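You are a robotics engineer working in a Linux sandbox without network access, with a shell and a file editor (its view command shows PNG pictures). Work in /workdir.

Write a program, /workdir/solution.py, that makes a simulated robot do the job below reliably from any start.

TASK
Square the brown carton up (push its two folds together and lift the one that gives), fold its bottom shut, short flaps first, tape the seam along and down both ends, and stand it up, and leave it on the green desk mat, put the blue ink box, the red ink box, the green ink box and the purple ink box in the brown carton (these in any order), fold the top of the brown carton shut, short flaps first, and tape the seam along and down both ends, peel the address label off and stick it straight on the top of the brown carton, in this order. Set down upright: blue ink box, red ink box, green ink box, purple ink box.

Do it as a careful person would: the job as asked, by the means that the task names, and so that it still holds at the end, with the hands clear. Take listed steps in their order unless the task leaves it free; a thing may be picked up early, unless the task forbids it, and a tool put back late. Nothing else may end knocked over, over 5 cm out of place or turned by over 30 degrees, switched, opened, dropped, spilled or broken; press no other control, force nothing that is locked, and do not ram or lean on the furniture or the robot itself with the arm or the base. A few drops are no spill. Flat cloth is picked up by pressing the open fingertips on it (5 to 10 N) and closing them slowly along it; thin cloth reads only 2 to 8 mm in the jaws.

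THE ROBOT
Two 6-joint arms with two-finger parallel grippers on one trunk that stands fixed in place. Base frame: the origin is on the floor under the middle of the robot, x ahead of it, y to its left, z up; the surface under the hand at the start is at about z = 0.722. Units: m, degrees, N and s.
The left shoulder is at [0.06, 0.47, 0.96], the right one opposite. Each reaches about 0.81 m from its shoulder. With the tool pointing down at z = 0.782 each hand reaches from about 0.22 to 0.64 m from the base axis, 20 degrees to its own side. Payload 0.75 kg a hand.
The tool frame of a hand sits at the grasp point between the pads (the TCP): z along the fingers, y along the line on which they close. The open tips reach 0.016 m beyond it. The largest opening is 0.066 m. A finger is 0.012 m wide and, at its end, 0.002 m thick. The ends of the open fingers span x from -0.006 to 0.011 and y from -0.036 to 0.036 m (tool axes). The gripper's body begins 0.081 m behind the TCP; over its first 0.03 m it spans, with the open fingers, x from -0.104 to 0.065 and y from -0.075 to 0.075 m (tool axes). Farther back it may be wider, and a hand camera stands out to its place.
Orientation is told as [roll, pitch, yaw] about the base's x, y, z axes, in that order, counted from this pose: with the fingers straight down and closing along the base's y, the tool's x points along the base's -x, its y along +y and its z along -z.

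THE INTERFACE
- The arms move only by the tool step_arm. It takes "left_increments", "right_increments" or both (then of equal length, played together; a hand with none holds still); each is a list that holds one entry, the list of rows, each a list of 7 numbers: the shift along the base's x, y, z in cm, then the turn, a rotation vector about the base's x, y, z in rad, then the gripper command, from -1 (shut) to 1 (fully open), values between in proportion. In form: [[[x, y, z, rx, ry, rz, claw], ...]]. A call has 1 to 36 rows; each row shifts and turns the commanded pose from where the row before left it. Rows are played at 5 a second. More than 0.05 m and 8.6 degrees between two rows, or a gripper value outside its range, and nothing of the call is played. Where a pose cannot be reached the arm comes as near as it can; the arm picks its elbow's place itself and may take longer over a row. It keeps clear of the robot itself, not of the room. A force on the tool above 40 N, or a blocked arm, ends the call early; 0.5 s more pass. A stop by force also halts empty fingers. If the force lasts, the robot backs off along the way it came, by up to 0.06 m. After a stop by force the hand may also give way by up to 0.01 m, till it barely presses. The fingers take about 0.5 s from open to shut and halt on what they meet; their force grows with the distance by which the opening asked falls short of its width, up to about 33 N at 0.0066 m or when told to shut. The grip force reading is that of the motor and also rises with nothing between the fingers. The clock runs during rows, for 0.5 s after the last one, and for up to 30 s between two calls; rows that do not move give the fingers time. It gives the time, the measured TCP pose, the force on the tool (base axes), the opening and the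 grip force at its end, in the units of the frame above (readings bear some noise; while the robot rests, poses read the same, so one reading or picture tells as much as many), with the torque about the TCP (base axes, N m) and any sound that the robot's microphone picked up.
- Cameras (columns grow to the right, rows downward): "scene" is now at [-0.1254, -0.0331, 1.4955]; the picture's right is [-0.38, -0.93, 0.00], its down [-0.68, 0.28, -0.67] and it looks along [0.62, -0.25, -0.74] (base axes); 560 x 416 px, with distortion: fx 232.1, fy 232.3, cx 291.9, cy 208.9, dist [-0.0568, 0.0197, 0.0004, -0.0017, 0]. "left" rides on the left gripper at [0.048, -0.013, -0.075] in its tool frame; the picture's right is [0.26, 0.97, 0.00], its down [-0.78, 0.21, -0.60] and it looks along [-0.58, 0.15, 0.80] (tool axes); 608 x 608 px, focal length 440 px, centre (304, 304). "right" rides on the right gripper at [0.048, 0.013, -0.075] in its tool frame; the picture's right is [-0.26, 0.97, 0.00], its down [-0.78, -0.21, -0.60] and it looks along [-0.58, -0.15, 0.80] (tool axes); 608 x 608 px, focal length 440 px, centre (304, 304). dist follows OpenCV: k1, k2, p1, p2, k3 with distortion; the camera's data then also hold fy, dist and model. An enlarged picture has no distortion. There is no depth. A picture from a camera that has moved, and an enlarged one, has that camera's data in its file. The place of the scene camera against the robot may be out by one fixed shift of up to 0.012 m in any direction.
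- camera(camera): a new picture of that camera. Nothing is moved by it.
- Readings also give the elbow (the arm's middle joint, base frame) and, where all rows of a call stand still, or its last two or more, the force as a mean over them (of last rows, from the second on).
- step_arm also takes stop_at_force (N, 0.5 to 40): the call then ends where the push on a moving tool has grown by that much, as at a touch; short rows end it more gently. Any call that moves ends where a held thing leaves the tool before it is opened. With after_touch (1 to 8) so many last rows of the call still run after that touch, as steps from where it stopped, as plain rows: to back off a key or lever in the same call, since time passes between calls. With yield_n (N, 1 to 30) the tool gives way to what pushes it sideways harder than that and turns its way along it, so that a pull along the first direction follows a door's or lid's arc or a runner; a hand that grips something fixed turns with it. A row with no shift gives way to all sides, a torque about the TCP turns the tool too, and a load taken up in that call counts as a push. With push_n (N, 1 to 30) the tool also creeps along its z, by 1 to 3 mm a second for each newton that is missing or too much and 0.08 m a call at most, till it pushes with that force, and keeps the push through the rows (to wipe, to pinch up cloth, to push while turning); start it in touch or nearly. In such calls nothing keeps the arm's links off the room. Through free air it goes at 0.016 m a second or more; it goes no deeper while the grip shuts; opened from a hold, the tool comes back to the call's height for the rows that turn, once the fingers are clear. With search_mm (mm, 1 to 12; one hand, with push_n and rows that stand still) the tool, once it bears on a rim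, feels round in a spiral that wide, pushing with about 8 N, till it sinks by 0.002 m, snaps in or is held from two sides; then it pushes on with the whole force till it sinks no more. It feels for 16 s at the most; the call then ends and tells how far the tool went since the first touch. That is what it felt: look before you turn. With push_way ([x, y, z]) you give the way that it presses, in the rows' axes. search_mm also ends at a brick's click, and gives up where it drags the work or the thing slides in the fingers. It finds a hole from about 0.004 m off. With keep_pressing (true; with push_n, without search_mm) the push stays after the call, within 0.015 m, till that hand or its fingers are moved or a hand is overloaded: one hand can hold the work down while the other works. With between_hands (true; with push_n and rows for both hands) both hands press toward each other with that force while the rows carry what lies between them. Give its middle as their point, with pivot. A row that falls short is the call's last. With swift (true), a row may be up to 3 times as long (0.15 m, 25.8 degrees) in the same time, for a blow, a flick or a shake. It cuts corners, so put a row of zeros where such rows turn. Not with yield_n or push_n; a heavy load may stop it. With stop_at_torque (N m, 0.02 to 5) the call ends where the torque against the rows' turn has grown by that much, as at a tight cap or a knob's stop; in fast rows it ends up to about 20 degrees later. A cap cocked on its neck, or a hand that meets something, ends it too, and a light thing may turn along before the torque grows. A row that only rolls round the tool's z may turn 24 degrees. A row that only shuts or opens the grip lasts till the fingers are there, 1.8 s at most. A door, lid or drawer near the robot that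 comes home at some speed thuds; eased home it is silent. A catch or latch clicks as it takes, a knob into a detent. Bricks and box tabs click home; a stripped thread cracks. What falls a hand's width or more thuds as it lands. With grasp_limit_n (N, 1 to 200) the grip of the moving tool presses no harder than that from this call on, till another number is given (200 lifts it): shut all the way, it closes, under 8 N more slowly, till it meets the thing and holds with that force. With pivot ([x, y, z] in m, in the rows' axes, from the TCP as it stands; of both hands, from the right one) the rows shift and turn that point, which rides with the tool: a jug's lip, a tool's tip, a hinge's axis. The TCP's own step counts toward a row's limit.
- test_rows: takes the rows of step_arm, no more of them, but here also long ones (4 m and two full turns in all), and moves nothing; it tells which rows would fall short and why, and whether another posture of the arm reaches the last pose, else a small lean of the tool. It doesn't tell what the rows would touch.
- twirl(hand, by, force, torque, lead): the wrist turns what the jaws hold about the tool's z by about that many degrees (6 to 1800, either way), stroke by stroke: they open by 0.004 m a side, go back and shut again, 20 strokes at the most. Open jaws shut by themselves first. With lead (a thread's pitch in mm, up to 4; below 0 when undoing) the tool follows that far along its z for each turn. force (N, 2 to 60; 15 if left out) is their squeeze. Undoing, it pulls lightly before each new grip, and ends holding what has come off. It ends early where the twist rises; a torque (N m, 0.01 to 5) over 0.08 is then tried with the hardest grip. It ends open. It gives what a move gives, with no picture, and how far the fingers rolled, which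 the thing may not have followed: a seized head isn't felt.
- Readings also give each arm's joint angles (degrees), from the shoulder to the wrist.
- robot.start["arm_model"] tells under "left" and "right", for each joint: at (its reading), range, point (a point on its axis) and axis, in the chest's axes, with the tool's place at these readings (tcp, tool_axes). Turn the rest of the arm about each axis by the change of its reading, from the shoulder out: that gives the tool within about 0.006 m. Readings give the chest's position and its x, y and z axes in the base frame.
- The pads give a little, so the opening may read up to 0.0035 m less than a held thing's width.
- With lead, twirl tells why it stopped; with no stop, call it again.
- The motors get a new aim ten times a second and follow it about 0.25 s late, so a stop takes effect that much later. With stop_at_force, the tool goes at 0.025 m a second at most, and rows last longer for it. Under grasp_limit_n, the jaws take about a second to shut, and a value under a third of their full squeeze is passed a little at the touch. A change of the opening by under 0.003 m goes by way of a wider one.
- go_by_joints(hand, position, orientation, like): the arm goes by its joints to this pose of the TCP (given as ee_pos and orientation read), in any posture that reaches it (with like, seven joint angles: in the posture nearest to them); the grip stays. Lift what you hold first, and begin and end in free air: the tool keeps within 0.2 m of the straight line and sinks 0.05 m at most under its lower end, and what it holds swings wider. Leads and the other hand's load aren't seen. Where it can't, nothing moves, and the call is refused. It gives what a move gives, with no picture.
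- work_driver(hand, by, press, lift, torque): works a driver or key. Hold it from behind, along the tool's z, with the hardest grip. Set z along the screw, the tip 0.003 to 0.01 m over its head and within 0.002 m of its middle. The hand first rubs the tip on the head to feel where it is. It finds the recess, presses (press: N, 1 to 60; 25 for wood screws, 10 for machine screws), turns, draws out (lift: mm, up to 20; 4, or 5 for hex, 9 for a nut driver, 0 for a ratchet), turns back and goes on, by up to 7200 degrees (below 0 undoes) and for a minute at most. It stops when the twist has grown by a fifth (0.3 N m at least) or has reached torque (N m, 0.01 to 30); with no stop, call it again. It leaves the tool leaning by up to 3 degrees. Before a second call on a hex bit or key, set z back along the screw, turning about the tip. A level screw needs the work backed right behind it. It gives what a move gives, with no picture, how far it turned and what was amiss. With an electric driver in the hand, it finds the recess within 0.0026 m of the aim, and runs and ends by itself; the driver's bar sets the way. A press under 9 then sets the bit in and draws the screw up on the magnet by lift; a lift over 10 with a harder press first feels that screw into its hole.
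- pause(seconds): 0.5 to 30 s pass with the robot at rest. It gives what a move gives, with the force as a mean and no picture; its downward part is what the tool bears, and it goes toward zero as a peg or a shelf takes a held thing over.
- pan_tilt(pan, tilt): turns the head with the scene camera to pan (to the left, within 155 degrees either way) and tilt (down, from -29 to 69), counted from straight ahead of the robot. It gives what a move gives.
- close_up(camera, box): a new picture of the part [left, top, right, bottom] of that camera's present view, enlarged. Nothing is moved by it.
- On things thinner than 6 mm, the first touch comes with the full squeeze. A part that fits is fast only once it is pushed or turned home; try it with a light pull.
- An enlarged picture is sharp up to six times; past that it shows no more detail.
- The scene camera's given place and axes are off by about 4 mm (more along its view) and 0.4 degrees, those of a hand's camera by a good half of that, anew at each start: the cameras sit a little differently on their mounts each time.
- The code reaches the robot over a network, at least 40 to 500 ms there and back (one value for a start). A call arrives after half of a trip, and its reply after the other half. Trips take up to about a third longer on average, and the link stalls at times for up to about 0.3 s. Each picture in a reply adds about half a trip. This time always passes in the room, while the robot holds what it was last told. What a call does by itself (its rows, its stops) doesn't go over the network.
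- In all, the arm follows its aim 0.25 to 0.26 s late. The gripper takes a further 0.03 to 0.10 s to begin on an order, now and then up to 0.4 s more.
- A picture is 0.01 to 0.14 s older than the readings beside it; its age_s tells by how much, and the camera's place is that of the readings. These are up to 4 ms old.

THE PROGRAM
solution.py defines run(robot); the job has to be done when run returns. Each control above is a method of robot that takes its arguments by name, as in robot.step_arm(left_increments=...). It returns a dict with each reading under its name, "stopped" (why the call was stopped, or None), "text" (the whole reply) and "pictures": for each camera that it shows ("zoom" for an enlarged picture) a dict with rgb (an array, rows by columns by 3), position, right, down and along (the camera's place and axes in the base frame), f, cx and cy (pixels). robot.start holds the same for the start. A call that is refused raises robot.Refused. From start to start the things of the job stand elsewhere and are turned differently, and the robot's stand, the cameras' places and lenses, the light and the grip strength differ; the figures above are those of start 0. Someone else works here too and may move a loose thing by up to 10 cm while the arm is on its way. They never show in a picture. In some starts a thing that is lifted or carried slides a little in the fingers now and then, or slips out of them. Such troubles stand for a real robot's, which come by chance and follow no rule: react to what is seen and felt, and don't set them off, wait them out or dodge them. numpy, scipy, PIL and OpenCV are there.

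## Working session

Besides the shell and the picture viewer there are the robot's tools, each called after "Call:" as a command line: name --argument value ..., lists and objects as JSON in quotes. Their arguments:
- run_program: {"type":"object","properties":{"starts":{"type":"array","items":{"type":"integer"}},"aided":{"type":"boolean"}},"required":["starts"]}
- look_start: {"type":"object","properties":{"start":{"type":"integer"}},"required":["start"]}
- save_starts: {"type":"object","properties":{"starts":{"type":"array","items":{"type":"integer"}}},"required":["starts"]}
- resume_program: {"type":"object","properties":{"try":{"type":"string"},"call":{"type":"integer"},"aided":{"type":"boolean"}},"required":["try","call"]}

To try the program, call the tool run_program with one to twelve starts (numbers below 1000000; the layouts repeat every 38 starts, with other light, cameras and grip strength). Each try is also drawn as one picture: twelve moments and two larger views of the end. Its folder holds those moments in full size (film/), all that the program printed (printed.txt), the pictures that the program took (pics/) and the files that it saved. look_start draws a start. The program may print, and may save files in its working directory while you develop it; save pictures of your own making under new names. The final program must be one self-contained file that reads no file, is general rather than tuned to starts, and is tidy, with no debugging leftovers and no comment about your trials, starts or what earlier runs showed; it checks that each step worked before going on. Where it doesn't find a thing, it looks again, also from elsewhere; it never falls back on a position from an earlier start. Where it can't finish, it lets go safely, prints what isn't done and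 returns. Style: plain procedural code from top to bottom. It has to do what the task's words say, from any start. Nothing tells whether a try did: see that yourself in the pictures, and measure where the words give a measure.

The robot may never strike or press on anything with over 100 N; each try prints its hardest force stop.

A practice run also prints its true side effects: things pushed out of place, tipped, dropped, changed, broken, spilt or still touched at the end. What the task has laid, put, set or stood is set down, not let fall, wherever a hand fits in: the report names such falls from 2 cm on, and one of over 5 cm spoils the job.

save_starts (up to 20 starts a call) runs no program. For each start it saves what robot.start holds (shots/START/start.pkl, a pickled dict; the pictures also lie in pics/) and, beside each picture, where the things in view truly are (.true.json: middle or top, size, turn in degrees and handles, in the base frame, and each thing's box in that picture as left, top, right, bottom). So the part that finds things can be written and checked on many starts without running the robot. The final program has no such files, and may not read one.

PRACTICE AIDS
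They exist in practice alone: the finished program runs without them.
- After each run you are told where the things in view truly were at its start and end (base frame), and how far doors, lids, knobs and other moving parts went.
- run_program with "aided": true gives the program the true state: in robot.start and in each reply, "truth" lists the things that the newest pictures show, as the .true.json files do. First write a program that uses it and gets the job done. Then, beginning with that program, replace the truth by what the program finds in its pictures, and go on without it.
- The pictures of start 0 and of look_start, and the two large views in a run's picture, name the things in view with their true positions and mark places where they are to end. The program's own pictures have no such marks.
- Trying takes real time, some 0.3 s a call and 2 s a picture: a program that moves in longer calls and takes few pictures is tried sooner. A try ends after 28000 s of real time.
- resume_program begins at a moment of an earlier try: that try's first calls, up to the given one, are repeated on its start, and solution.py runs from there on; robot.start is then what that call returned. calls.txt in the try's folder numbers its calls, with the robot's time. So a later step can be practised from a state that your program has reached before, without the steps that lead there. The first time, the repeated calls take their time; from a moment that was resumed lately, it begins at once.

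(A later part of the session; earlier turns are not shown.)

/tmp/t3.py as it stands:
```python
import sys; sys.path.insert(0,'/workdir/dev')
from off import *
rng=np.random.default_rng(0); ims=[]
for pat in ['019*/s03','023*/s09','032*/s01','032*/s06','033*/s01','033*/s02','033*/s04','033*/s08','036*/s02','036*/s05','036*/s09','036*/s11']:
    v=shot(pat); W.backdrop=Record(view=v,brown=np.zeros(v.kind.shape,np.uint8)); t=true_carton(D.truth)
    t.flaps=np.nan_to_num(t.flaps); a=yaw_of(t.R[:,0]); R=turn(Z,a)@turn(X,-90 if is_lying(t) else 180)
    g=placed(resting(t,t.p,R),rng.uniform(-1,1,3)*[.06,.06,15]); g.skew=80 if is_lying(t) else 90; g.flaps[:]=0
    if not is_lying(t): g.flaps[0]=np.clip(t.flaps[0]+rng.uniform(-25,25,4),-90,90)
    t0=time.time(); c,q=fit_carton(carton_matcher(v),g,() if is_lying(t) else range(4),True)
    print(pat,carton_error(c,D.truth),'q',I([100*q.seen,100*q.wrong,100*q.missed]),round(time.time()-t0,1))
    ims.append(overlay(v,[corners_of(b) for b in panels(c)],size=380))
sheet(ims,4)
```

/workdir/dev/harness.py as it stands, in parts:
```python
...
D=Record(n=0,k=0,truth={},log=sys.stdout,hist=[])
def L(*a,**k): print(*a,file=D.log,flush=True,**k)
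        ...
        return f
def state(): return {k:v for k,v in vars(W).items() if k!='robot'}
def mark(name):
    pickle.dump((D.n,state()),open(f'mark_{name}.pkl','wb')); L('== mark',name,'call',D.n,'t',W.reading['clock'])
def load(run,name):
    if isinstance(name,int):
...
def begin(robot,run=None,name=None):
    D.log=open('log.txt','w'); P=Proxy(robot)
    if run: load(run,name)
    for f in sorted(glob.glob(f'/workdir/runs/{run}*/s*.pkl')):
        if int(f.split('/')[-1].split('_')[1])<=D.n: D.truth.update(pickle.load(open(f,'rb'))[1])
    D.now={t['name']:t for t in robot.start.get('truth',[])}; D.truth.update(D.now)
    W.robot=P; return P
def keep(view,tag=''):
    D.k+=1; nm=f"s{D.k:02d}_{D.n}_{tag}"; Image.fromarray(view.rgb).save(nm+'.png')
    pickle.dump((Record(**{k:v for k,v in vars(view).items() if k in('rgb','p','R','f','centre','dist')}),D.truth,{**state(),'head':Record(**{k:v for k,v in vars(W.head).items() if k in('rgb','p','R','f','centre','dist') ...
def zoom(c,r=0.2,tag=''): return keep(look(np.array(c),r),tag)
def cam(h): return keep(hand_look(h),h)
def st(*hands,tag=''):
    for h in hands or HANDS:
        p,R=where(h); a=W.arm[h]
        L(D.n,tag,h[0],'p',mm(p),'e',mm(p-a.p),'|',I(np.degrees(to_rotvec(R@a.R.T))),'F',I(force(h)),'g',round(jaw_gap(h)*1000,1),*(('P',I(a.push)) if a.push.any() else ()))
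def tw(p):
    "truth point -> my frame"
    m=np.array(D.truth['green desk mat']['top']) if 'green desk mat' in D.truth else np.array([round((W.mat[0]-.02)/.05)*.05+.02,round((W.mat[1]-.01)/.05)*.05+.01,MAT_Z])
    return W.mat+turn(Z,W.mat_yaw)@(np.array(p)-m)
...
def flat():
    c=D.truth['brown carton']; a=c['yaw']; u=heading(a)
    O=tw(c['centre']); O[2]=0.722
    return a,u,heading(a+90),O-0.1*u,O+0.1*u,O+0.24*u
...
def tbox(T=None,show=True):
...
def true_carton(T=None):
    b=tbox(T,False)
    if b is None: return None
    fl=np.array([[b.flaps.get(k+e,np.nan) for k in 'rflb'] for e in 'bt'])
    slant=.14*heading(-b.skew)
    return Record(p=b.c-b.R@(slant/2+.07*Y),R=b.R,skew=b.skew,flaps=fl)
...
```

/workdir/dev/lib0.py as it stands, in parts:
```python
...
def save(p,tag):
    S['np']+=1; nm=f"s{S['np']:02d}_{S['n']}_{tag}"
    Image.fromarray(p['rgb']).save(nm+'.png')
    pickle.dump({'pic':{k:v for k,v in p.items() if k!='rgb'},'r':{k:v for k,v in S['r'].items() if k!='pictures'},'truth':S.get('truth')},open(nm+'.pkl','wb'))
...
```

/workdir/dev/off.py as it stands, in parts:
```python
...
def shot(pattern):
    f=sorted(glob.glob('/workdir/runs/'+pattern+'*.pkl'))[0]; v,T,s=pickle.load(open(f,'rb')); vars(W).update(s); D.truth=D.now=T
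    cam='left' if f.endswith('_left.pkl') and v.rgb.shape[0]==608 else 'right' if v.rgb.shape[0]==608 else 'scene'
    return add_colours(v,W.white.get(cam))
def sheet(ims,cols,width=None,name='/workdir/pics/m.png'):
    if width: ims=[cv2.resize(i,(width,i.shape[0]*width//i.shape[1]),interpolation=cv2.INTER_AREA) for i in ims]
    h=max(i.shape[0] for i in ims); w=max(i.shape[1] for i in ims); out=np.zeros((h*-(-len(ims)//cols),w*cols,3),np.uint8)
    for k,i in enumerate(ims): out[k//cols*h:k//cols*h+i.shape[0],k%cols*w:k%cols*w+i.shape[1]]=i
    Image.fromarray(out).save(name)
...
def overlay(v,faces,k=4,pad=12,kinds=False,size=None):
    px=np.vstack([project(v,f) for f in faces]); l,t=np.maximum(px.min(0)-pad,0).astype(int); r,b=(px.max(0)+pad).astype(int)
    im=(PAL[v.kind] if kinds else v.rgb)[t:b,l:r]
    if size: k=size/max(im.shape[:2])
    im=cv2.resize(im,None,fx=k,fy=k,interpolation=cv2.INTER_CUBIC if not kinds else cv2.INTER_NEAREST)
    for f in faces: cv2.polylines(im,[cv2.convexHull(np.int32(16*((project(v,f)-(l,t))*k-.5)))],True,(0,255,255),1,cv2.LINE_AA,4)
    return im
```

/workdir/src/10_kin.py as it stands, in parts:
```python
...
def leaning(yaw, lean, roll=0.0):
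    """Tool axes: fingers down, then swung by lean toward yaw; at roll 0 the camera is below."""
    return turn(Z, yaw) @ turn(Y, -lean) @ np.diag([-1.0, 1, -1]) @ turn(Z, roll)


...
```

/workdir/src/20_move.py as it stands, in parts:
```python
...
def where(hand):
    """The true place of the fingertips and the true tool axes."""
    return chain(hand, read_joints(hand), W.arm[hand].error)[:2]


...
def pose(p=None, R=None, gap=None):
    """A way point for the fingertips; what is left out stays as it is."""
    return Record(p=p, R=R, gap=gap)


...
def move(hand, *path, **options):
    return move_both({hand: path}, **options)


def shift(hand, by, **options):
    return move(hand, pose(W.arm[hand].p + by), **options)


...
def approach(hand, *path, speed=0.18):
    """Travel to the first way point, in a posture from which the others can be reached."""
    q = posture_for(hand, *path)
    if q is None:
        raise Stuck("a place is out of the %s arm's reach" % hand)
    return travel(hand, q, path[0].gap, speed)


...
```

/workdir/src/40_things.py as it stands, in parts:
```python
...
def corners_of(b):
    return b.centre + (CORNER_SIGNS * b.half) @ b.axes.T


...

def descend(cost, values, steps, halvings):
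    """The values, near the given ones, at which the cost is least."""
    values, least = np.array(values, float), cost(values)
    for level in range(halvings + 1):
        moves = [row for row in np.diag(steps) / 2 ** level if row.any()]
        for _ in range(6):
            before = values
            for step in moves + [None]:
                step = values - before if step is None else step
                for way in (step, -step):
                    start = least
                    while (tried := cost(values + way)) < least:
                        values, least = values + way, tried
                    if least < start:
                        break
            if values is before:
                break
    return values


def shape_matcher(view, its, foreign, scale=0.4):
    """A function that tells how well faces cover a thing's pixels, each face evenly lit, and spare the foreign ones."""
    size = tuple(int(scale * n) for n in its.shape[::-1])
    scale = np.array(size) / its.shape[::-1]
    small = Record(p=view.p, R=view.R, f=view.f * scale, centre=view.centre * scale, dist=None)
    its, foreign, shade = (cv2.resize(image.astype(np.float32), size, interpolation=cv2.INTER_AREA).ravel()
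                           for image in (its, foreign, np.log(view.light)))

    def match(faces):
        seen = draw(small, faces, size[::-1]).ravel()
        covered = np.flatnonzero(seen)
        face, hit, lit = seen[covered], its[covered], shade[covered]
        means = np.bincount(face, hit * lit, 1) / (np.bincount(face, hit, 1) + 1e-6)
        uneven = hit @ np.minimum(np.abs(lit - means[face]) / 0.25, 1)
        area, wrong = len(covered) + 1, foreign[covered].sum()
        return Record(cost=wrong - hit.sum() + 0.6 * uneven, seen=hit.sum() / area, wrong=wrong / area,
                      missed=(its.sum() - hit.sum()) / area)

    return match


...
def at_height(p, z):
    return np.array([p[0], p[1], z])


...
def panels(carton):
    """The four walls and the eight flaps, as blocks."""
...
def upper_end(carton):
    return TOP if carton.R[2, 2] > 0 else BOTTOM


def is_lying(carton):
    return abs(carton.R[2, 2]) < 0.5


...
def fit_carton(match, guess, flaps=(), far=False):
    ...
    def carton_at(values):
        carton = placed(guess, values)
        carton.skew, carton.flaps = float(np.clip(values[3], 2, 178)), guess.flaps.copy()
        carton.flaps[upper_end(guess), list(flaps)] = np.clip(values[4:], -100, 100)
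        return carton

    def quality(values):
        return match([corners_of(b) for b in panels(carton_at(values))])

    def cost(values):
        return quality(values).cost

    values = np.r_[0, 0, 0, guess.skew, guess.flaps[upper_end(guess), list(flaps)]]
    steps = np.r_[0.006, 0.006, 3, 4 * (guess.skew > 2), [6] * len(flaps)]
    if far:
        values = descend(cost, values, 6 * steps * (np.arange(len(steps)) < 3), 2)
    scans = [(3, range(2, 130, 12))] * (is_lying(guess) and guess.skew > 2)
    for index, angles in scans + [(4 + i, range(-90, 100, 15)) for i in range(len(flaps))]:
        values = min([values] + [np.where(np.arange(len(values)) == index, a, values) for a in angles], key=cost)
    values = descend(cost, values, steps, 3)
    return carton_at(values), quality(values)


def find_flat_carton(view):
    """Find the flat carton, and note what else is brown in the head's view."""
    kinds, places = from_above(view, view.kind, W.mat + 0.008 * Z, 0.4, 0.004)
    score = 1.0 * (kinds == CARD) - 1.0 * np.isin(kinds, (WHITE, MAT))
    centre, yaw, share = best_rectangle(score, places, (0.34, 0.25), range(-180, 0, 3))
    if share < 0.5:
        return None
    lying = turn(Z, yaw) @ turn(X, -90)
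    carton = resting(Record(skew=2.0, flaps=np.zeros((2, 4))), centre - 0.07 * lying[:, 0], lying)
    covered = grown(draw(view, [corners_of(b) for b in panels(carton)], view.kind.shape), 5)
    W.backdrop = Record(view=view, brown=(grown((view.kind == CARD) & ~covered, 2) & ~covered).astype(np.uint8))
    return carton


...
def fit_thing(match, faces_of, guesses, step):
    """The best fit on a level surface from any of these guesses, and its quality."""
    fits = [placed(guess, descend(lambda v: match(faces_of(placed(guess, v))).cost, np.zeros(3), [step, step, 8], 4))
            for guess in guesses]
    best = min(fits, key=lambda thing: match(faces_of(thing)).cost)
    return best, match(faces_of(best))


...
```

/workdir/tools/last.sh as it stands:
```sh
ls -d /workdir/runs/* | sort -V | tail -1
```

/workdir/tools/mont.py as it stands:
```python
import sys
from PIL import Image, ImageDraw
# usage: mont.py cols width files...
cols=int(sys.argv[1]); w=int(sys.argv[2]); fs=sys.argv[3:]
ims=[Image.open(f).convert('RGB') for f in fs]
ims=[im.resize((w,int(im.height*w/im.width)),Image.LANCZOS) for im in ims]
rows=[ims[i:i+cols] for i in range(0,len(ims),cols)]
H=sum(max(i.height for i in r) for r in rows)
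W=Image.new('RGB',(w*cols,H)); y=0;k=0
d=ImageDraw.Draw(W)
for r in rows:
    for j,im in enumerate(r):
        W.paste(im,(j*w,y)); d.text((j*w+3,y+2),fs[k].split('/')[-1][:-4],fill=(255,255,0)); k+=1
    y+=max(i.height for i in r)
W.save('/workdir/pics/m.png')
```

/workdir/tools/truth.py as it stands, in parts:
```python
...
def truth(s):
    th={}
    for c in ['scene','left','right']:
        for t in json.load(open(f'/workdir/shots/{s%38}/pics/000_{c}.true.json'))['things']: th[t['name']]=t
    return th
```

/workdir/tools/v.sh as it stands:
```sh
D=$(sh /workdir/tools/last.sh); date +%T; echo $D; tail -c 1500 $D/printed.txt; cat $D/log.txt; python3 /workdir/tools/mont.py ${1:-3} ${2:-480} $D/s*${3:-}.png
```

```bash
cd /workdir && python3 - <<'E'
s=open('dev/harness.py').read()
a=s.index('def keep('); b=s.index('def zoom(')
s=s[:a]+'''def slim(v): return Record(**{k:x for k,x in vars(v).items() if k in('rgb','p','R','f','centre','dist')})
def keep(view,tag=''):
    D.k+=1; nm=f"s{D.k:02d}_{D.n}_{tag}"; Image.fromarray(view.rgb).save(nm+'.png')
    pickle.dump((slim(view),D.truth,state(),D.now),open(nm+'.pkl','wb')); return view
'''+s[b:]
s=s.replace("def state(): return {k:v for k,v in vars(W).items() if k!='robot'}","""def state():
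    s={k:v for k,v in vars(W).items() if k!='robot'}; s['head']=slim(W.head)
    if 'backdrop' in s: s['backdrop']=Record(view=slim(W.backdrop.view),brown=W.backdrop.brown)
    return s""")
open('dev/harness.py','w').write(s)
s=open('dev/off.py').read()
s=s.replace("v,T,s=pickle.load(open(f,'rb')); vars(W).update(s); D.truth=D.now=T","v,T,s,*n=pickle.load(open(f,'rb')); vars(W).update(s); D.truth=T; D.now=n[0] if n else T")
open('dev/off.py','w').write(s)
E
ls runs/023*/s*.png | tail -1; sed -i "s#'019\*/s03','023\*/s09'#'023*/s01','023*/s08'#" /tmp/t3.py; python3 /tmp/t3.py
```

```text
runs/023_start18/s08_118_.png
023*/s01 err 10 23 0 y1.2 t1 skew 80/90 flaps 0 0 0 0 / 0 - 0 0 (0 0 0 0) q 95 3 15 0.2
023*/s08 err 0 -10 0 y0.4 t0 skew 80/75 flaps 0 0 0 0 / 0 - - 0 (0 0 0 0) q 97 2 17 0.2
032*/s01 err 8 18 0 y-0.6 t1 skew 81/89 flaps 0 0 0 0 / 0 - 0 0 (0 0 0 0) q 96 2 11 0.2Traceback (most recent call last):
  File "/tmp/t3.py", line 9, in <module>
    t0=time.time(); c,q=fit_carton(carton_matcher(v),g,() if is_lying(t) else range(4),True)
                        ~~~~~~~~~~^^^^^^^^^^^^^^^^^^^^^^^^^^^^^^^^^^^^^^^^^^^^^^^^^^^^^^^^^^
  File "/workdir/src/40_things.py", line 192, in fit_carton
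    scans = [(3, range(2, 130, 12))] * (is_lying(guess) and guess.skew > 2)
            ~~~~~~~~~~~~~~~~~~~~~~~~~^~~~~~~~~~~~~~~~~~~~~~~~~~~~~~~~~~~~~~
TypeError: can't multiply sequence by non-int of type 'numpy.bool'
```

```bash
cd /workdir && sed -i 's/    scans = \[(3, range(2, 130, 12))\] \* (is_lying(guess) and guess.skew > 2)/    scans = [(3, range(2, 130, 12))] if is_lying(guess) and guess.skew > 2 else []/' src/40_things.py; python3 /tmp/t3.py
```

```text
023*/s01 err 10 23 0 y1.2 t1 skew 80/90 flaps 0 0 0 0 / 0 - 0 0 (0 0 0 0) q 95 3 15 0.2
023*/s08 err 0 -10 0 y0.4 t0 skew 80/75 flaps 0 0 0 0 / 0 - - 0 (0 0 0 0) q 97 2 17 0.2
032*/s01 err 8 18 0 y-0.6 t1 skew 81/89 flaps 0 0 0 0 / 0 - 0 0 (0 0 0 0) q 96 2 11 0.2
032*/s06 err 4 -1 -6 y0.8 t7 skew 92/90 flaps 0 -4 30 3 / 0 0 0 0 (0 - 0 2) q 98 1 10 0.4
033*/s01 err 8 -3 -1 y-0.8 t1 skew 91/90 flaps 29 -3 31 3 / 31 0 32 0 (0 - 0 2) q 97 1 8 0.4
033*/s02 err 9 -3 -1 y-0.9 t0 skew 89/89 flaps 64 -4 37 4 / 13 0 14 0 (0 - 0 2) q 98 1 10 0.4
033*/s04 err 5 -2 -1 y-0.1 t0 skew 89/89 flaps 38 -2 38 2 / 41 0 41 0 (0 - 0 2) q 98 1 9 0.4
033*/s08 err 3 -2 -1 y-0.5 t0 skew 90/89 flaps 60 0 65 -1 / 64 0 65 0 (0 - 0 2) q 97 1 8 0.4
036*/s02 err 8 -1 -1 y0.4 t0 skew 88/89 flaps 100 -5 100 4 / 88 -2 87 0 (0 - 0 2) q 98 1 9 0.4
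036*/s05 err 5 -7 -1 y-4.6 t1 skew 93/91 flaps 100 -38 40 70 / 87 35 88 55 (0 0 0 5) q 77 2 6 0.4
036*/s09 err 4 -1 -1 y0.1 t1 skew 90/88 flaps 99 51 100 50 / 88 53 88 53 (0 0 0 5) q 91 2 9 0.4
036*/s11 err 0 -3 -1 y-0.2 t1 skew 90/88 flaps 100 -42 39 92 / 90 88 90 88 (0 0 0 5) q 91 4 12 0.4
```

View /workdir/pics/m.png

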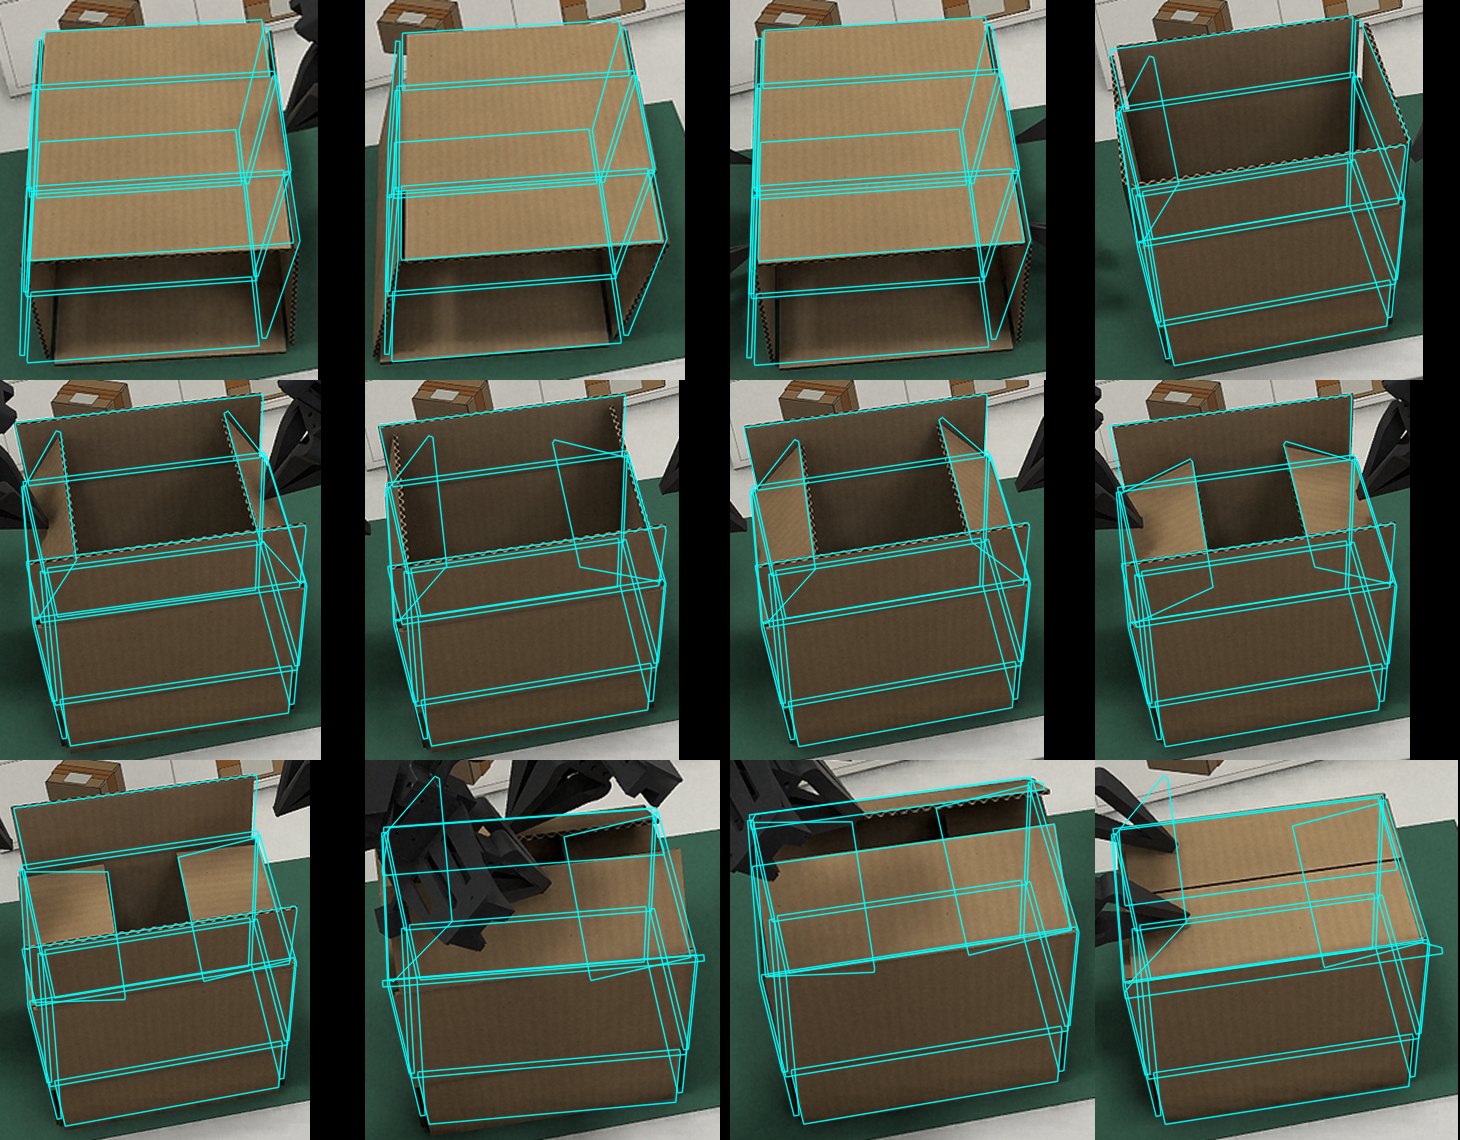

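```bash
cd /workdir && python3 - <<'E'
s=open('src/40_things.py').read()
a=s.index('def descend('); b=s.index('def shape_matcher')
s=s[:a]+'''def descend(cost, values, spread, rounds):
    """The values, about that far from the given ones, at which the cost is least (an evolution strategy)."""
    chance, shape = np.random.default_rng(0), np.eye(len(spread))
    weights = np.log(6.5 / np.arange(1, 7))
    weights /= weights.sum()
    for _ in range(rounds):
        tries = chance.standard_normal((10, len(spread))) @ np.linalg.cholesky(shape).T
        best = np.array(sorted([*tries, *-tries], key=lambda step: cost(values + step * spread))[:6])
        values = values + weights @ best * spread
        shape = 0.7 * shape + 0.3 * (best.T * weights) @ best
    return values


'''+s[b:]
a=s.index('    def cost(values):\n        return quality'); b=s.index('def find_flat_carton')
s=s[:a]+'''    def cost(values):
        return quality(values).cost + 0.0002 * area * np.abs(values - first)[3:].sum()

    values = first = np.r_[0, 0, 0, guess.skew, guess.flaps[upper_end(guess), list(flaps)]]
    area, places = quality(first).area, np.arange(len(first))
    spread = np.r_[0.008, 0.008, 3, 0 if guess.skew == 2 else 10 if is_lying(guess) else 2, [8] * len(flaps)]
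    if far:
        values = descend(cost, values, spread * np.where(places < 3, 5, 1), 12)
    for place in places[4:]:
        values = min([values] + [np.where(places == place, angle, values) for angle in range(-90, 100, 15)], key=cost)
    values = descend(cost, descend(cost, values, spread, 25), spread / 3, 20)
    return carton_at(values), quality(values)


'''+s[b:]
s=s.replace("0.6 * uneven, seen=hit.sum() / area, wrong=wrong / area,\n                      missed","0.6 * uneven, area=area, seen=hit.sum() / area,\n                      wrong=wrong / area, missed")
s=s.replace("np.zeros(3), [step, step, 8], 4))\n            for guess in guesses]","np.zeros(3), [step, step, 10], 20))\n            for guess in guesses]")
open('src/40_things.py','w').write(s)
E
sed -i "s/W.backdrop=Record(view=v,brown=np.zeros(v.kind.shape,np.uint8));/W.backdrop=BD;/; s/^rng=/v=shot('012*\/s01'); print(v.f, find_flat_carton(add_colours(true_scene_view(W.head,W.scene_error),W.white['scene'])) is None); BD=W.backdrop\nrng=/" /tmp/t3.py; sed -i "s/shot('012\*/shot('018*/" /tmp/t3.py; python3 /tmp/t3.py; python3 /tmp/t1.py | head -4
```

```text
11 2 2 2 | 3 0 -0 | 98 2 1 | G | 49 -313 27 5 | 0 1 -1 | 0 1 -1 | L | -1 1 1 | 1 1 -0 | edges | -194 406
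     b 0 0 0 / 1 1 0 q92 7 3 | r 3 0 -4 / 2 0 -1 q96 3 12 | g -2 -1 0 / -1 0 0 q91 5 15 | p 0 0 5 / 0 0 1 q92 8 3 9.6
12 0 1 1 | 3 -1 1 | 98 2 1 | G | 46 -323 27 12 | 1 0 -1 | 1 1 -0 | L | 0 0 -0 | 1 0 0 | edges | -186 406
     b -2 0 -2 / 0 0 0 q93 4 2 | r 0 -1 -2 / 1 -1 -0 q97 1 7 | g 2 1 5 / 3 1 2 q90 10 27 | p -1 0 -0 / 0 -1 0 q90 9 3 9.5Traceback (most recent call last):
  File "/tmp/t3.py", line 3, in <module>
    v=shot('018*/s01'); print(v.f, find_flat_carton(add_colours(true_scene_view(W.head,W.scene_error),W.white['scene'])) is None); BD=W.backdrop
                                                                                ^^^^^^
AttributeError: 'types.SimpleNamespace' object has no attribute 'head'
```

```bash
cd /workdir && sed -i "s/^v=shot('018\*\/s01'); print(v.f, /load('012','cal'); print(/" /tmp/t3.py; python3 /tmp/t3.py
```

```text
False
023*/s01 err 5 1 0 y0.1 t0 skew 89/90 flaps 0 0 0 0 / 0 - 0 0 (0 0 0 0) q 93 2 3 1.4
023*/s08 err 4 -3 0 y-0.3 t0 skew 77/75 flaps 0 0 0 0 / 0 - - 0 (0 0 0 0) q 95 1 4 1.4
032*/s01 err 4 1 0 y0.6 t1 skew 89/89 flaps 0 0 0 0 / 0 - 0 0 (0 0 0 0) q 93 1 1 1.5
032*/s06 err 5 -2 -6 y-0.1 t7 skew 90/90 flaps 2 -6 20 4 / 0 0 0 0 (0 - 0 2) q 97 1 2 1.6
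033*/s01 err 8 -2 -1 y0.1 t1 skew 91/90 flaps 28 -4 14 4 / 31 0 32 0 (0 - 0 2) q 94 1 1 1.6
033*/s02 err 8 -2 -1 y-0.1 t0 skew 88/89 flaps 46 -4 33 5 / 13 0 14 0 (0 - 0 2) q 97 1 1 1.5
033*/s04 err 6 -2 -1 y0.2 t0 skew 89/89 flaps 37 -3 39 4 / 41 0 41 0 (0 - 0 2) q 96 1 1 1.5
033*/s08 err 4 -1 -1 y0.2 t0 skew 89/89 flaps 60 0 66 1 / 64 0 65 0 (0 - 0 2) q 95 1 0 1.6
036*/s02 err 7 -2 -1 y0.4 t0 skew 89/89 flaps 99 -5 95 4 / 88 -2 87 0 (0 - 0 2) q 96 1 1 1.6
036*/s05 err 4 -5 -1 y-3.6 t1 skew 93/91 flaps 85 -37 86 70 / 87 35 88 55 (0 0 0 5) q 78 2 1 1.5
036*/s09 err 3 -2 -1 y-0.4 t1 skew 90/88 flaps 85 46 89 50 / 88 53 88 53 (0 0 0 5) q 91 2 0 1.6
036*/s11 err 0 -1 -1 y1.0 t1 skew 89/88 flaps 84 95 42 92 / 90 88 90 88 (0 0 0 5) q 91 3 0 1.6
```

```bash
cd /workdir && cat > /tmp/t4.py <<'E'
import sys; sys.path.insert(0,'/workdir/dev')
from off import *
ims=[]
for pat in ['033*/s02','036*/s09']:
    v=shot(pat); t=true_carton(D.truth); t.flaps=np.nan_to_num(t.flaps); print(t.p,t.R[2])
    for k in (0,1): ims.append(overlay(v,[corners_of(b) for b in panels(t)],size=480,kinds=k))
sheet(ims,4)
E
python3 /tmp/t4.py
```

```text
[ 0.401 -0.071  0.848] [-0.001 -0.001 -1.   ]
[ 0.411 -0.074  0.848] [-0.007  0.02  -1.   ]
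```

View /workdir/pics/m.png

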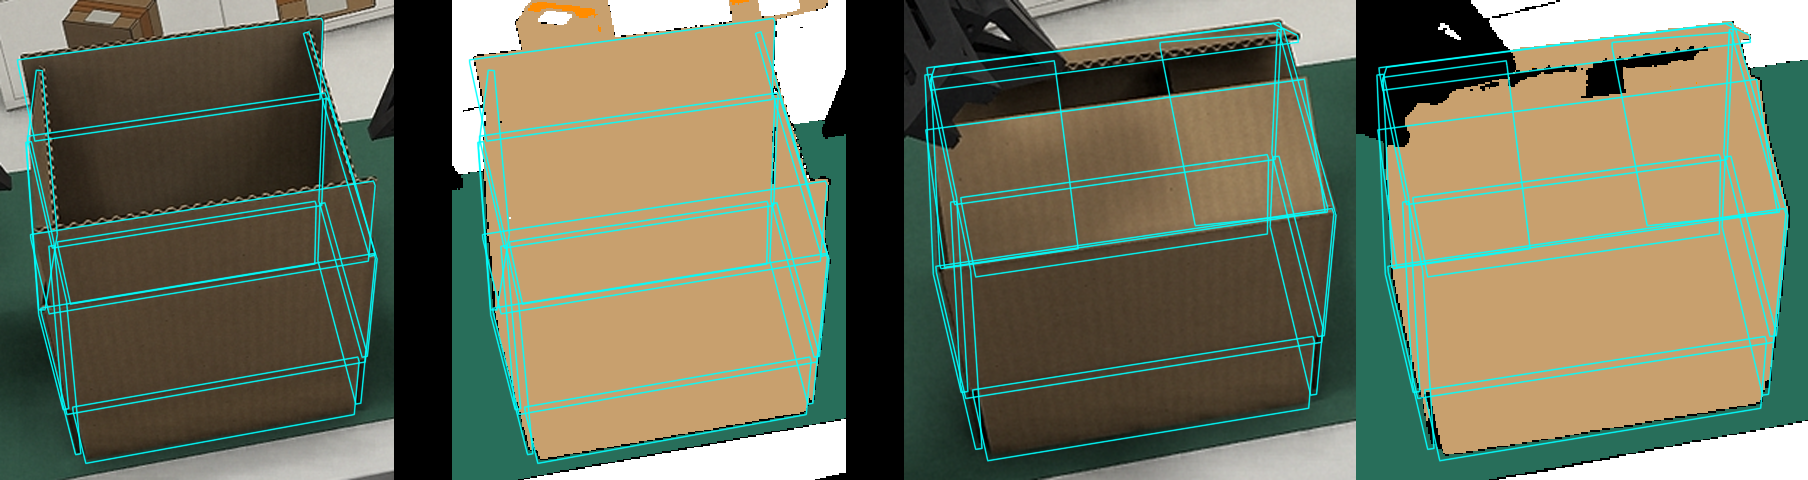

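```bash
cd /workdir && python3 - <<'E'
s=open('dev/harness.py').read()
s=s.replace("m=np.array(D.truth['green desk mat']['top']) if 'green desk mat' in D.truth else np.array(","m=np.array(")
open('dev/harness.py','w').write(s)
E
python3 - <<'E'
import sys; sys.path.insert(0,'/workdir/dev')
from off import *
for p in ['018*/s01','023*/s01','033*/s02','036*/s09']:
    shot(p); print(D.truth.get('green desk mat',{}).get('top'),W.mat,W.mat_yaw,W.scene_error)
E
```

```text
[0.47, -0.09, 0.722] [ 0.469 -0.091  0.722] -0.0696055702395083 [ 0.009 -0.001  0.002 -0.001 -0.003 -0.002]
None [ 0.469 -0.091  0.722] -0.0696055702395083 [ 0.009 -0.001  0.002 -0.001 -0.003 -0.002]
None [ 0.469 -0.091  0.722] -0.0696055702395083 [ 0.009 -0.001  0.002 -0.001 -0.003 -0.002]
[0.47, -0.09, 0.722] [ 0.469 -0.091  0.722] -0.0696055702395083 [ 0.009 -0.001  0.002 -0.001 -0.003 -0.002]
```

```bash
cd /workdir
grep mark runs/046*/log.txt; cat > solution.py <<'E'
import sys; sys.path.insert(0,'/workdir/dev')
from harness import *
def run(robot):
    P=begin(robot,'046_start11','cal'); h='right'
    zoom(W.mat,0.3); a,u,v,A,B,C=flat(); p=at_height(A+.17*u,.734)
    approach(h,pose(p+.05*Z,leaning(a+90,0,0),OPEN)); move(h,pose(p),speed=.04)
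    W.arm[h].push=-3*Z; move(h,pose(),rest=2); st(h)
    def lk(): st(h); zoom(W.mat,0.3); tbox(); L(D.now.get('green desk mat'))
    lk(); shift(h,[-.04,.06,0],speed=.04,rest=1); lk()
    move(h,pose(W.arm[h].p+[-.02,.04,0],leaning(a+115,0,0)),speed=.03,rest=1); lk()
    W.arm[h].push=-7*Z
    move(h,pose(W.arm[h].p+[-.02,.03,0],leaning(a+135,0,0)),speed=.03,rest=1); lk()
E
```

```text
runs/046_start11/log.txt:== mark cal call 57 t 104.0
runs/046_start12/log.txt:== mark cal call 58 t 131.7
runs/046_start14/log.txt:== mark cal call 58 t 126.5
runs/046_start21/log.txt:== mark cal call 58 t 117.5
runs/046_start26/log.txt:== mark cal call 58 t 104.4
runs/046_start8/log.txt:== mark cal call 57 t 137.8
```

Call:
resume_program --try "046_start11" --call 57 --aided true

```text
start 11: the program ran to its end; ended at 121 s after 11 calls; force stops 0; side effects: ink carton back bottom is still touched; picture: runs/047_start11/film.png
truly, at the start (base frame, m): brown carton middle [0.534, -0.275, 0.724], turned -119.0 degrees; green desk mat top [0.52, -0.24, 0.722], turned -90.0 degrees; blue ink box middle [0.451, -0.017, 0.752], turned 8.0 degrees; brown carton inside top [0.491, -0.25, 0.795], turned -119.0 degrees; red ink box middle [0.516, 0.042, 0.751], turned -163.0 degrees; green ink box middle [0.37, 0.028, 0.751], turned -7.0 degrees; purple ink box middle [0.469, 0.122, 0.751], turned 163.0 degrees; address label middle [0.612, 0.061, 0.795], turned -104.0 degrees; brown carton left bottom flap middle [0.473, -0.206, 0.73], turned to 0.0 degrees (shut 90.0, open 0.0); brown carton front bottom flap middle [0.455, -0.23, 0.724], turned to 0.0 degrees (shut 90.0, open 0.0); brown carton back bottom flap middle [0.386, -0.352, 0.733], turned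 to 0.0 degrees (shut 90.0, open 0.0); brown carton left wall middle [0.549, -0.248, 0.73], turned to 2.0 degrees (shut 90.0, open 0.0); brown carton back wall middle [0.466, -0.397, 0.733], turned to 178.0 degrees (shut 90.0, open 0.0); brown carton left top flap middle [0.625, -0.291, 0.73], turned to 0.0 degrees (shut 90.0, open 0.0); label feeder middle [0.651, 0.052, 0.757], turned -104.0 degrees; brown carton front top flap middle [0.614, -0.319, 0.724], turned to 0.0 degrees (shut 90.0, open 0.0)
truly, at the end (base frame, m): green desk mat top [0.52, -0.24, 0.722], turned -90.0 degrees; blue ink box middle [0.451, -0.017, 0.752], turned 8.0 degrees; red ink box middle [0.516, 0.042, 0.751], turned -163.0 degrees; green ink box middle [0.37, 0.028, 0.751], turned -7.0 degrees; purple ink box middle [0.469, 0.122, 0.751], turned 163.0 degrees; address label middle [0.612, 0.061, 0.795], turned -104.0 degrees; brown carton front bottom flap middle [0.449, -0.201, 0.724], turned to 0.0 degrees (shut 90.0, open 0.0); brown carton left bottom flap middle [0.469, -0.178, 0.73], turned to 0.0 degrees (shut 90.0, open 0.0); brown carton left wall middle [0.542, -0.226, 0.73], turned to 2.0 degrees (shut 90.0, open 0.0); brown carton back bottom flap middle [0.372, -0.318, 0.732], turned to 0.4 degrees (shut 90.0, open 0.0); brown carton right bottom flap middle [0.359, -0.345, 0.726], turned to -0.0 degrees (shut 90.0, open 0.0); brown carton back wall middle [0.448, -0.368, 0.733], turned to 178.0 degrees (shut 90.0, open 0.0); brown carton front top flap middle [0.602, -0.301, 0.724], turned to 0.0 degrees (shut 90.0, open 0.0); brown carton left top flap middle [0.615, -0.274, 0.73], turned to 0.0 degrees (shut 90.0, open 0.0); brown carton back top flap middle [0.525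, -0.418, 0.733], turned to 0.0 degrees (shut 90.0, open 0.0); label feeder middle [0.651, 0.052, 0.757], turned -104.0 degrees
truly, parts that move: brown carton left bottom flap turns from 90 (shut) to 0 (open) degrees: 0 at the start, 0 to 0 on the way, 0 at the end; brown carton front bottom flap turns from 90 (shut) to 0 (open) degrees: 0 at the start, 0 to 0 on the way, 0 at the end; brown carton back bottom flap turns from 90 (shut) to 0 (open) degrees: 0 at the start, 0 to 0.4 on the way, 0.4 at the end; brown carton left wall turns from 90 (shut) to 0 (open) degrees: 2 at the start, 2 to 2 on the way, 2 at the end; brown carton back wall turns from 90 (shut) to 0 (open) degrees: 178 at the start, 178 to 178 on the way, 178 at the end; brown carton left top flap turns from 90 (shut) to 0 (open) degrees: 0 at the start, 0 to 0 on the way, 0 at the end; brown carton front top flap turns from 90 (shut) to 0 (open) degrees: 0 at the start, 0 to 0 on the way, 0 at the end; brown carton back top flap turns from 90 (shut) to 0 (open) degrees: 0 at the start, 0 to 0 on the way, 0 at the end
```

```bash
cd /workdir && sh tools/v.sh
```

```text
05:06:37
/workdir/runs/047_start11
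61  r p 496 -338 735 e -2 -1 1 | 0 0 0 F -4 0 12 g 65.8 P 0 0 -3
61  r p 496 -338 735 e -2 -1 1 | 0 0 0 F -4 0 12 g 65.8 P 0 0 -3
   B 500 -336 728 yaw -119.2 up [  0 -90   0] skew 2.0 
{'name': 'green desk mat', 'top': [0.52, -0.24, 0.722], 'size': [0.4, 0.3], 'yaw': -90.0}
63  r p 459 -281 736 e 1 -4 2 | 0 0 0 F 7 2 -3 g 66.0 P 0 0 -3
   B 485 -312 728 yaw -122.9 up [  0 -90   0] skew 2.0 
{'name': 'green desk mat', 'top': [0.52, -0.24, 0.722], 'size': [0.4, 0.3], 'yaw': -90.0}
65  r p 438 -238 738 e 0 -1 4 | 0 0 0 F -3 -1 1 g 66.0 P 0 0 -3
   B 485 -311 728 yaw -123.0 up [  0 -90   0] skew 2.0 
{'name': 'green desk mat', 'top': [0.52, -0.24, 0.722], 'size': [0.4, 0.3], 'yaw': -90.0}
67  r p 419 -207 736 e 2 0 2 | 0 0 0 F -6 -4 3 g 66.0 P 0 0 -7
   B 485 -310 728 yaw -123.2 up [  0 -90   0] skew 2.0 
{'name': 'green desk mat', 'top': [0.52, -0.24, 0.722], 'size': [0.4, 0.3], 'yaw': -90.0}
```

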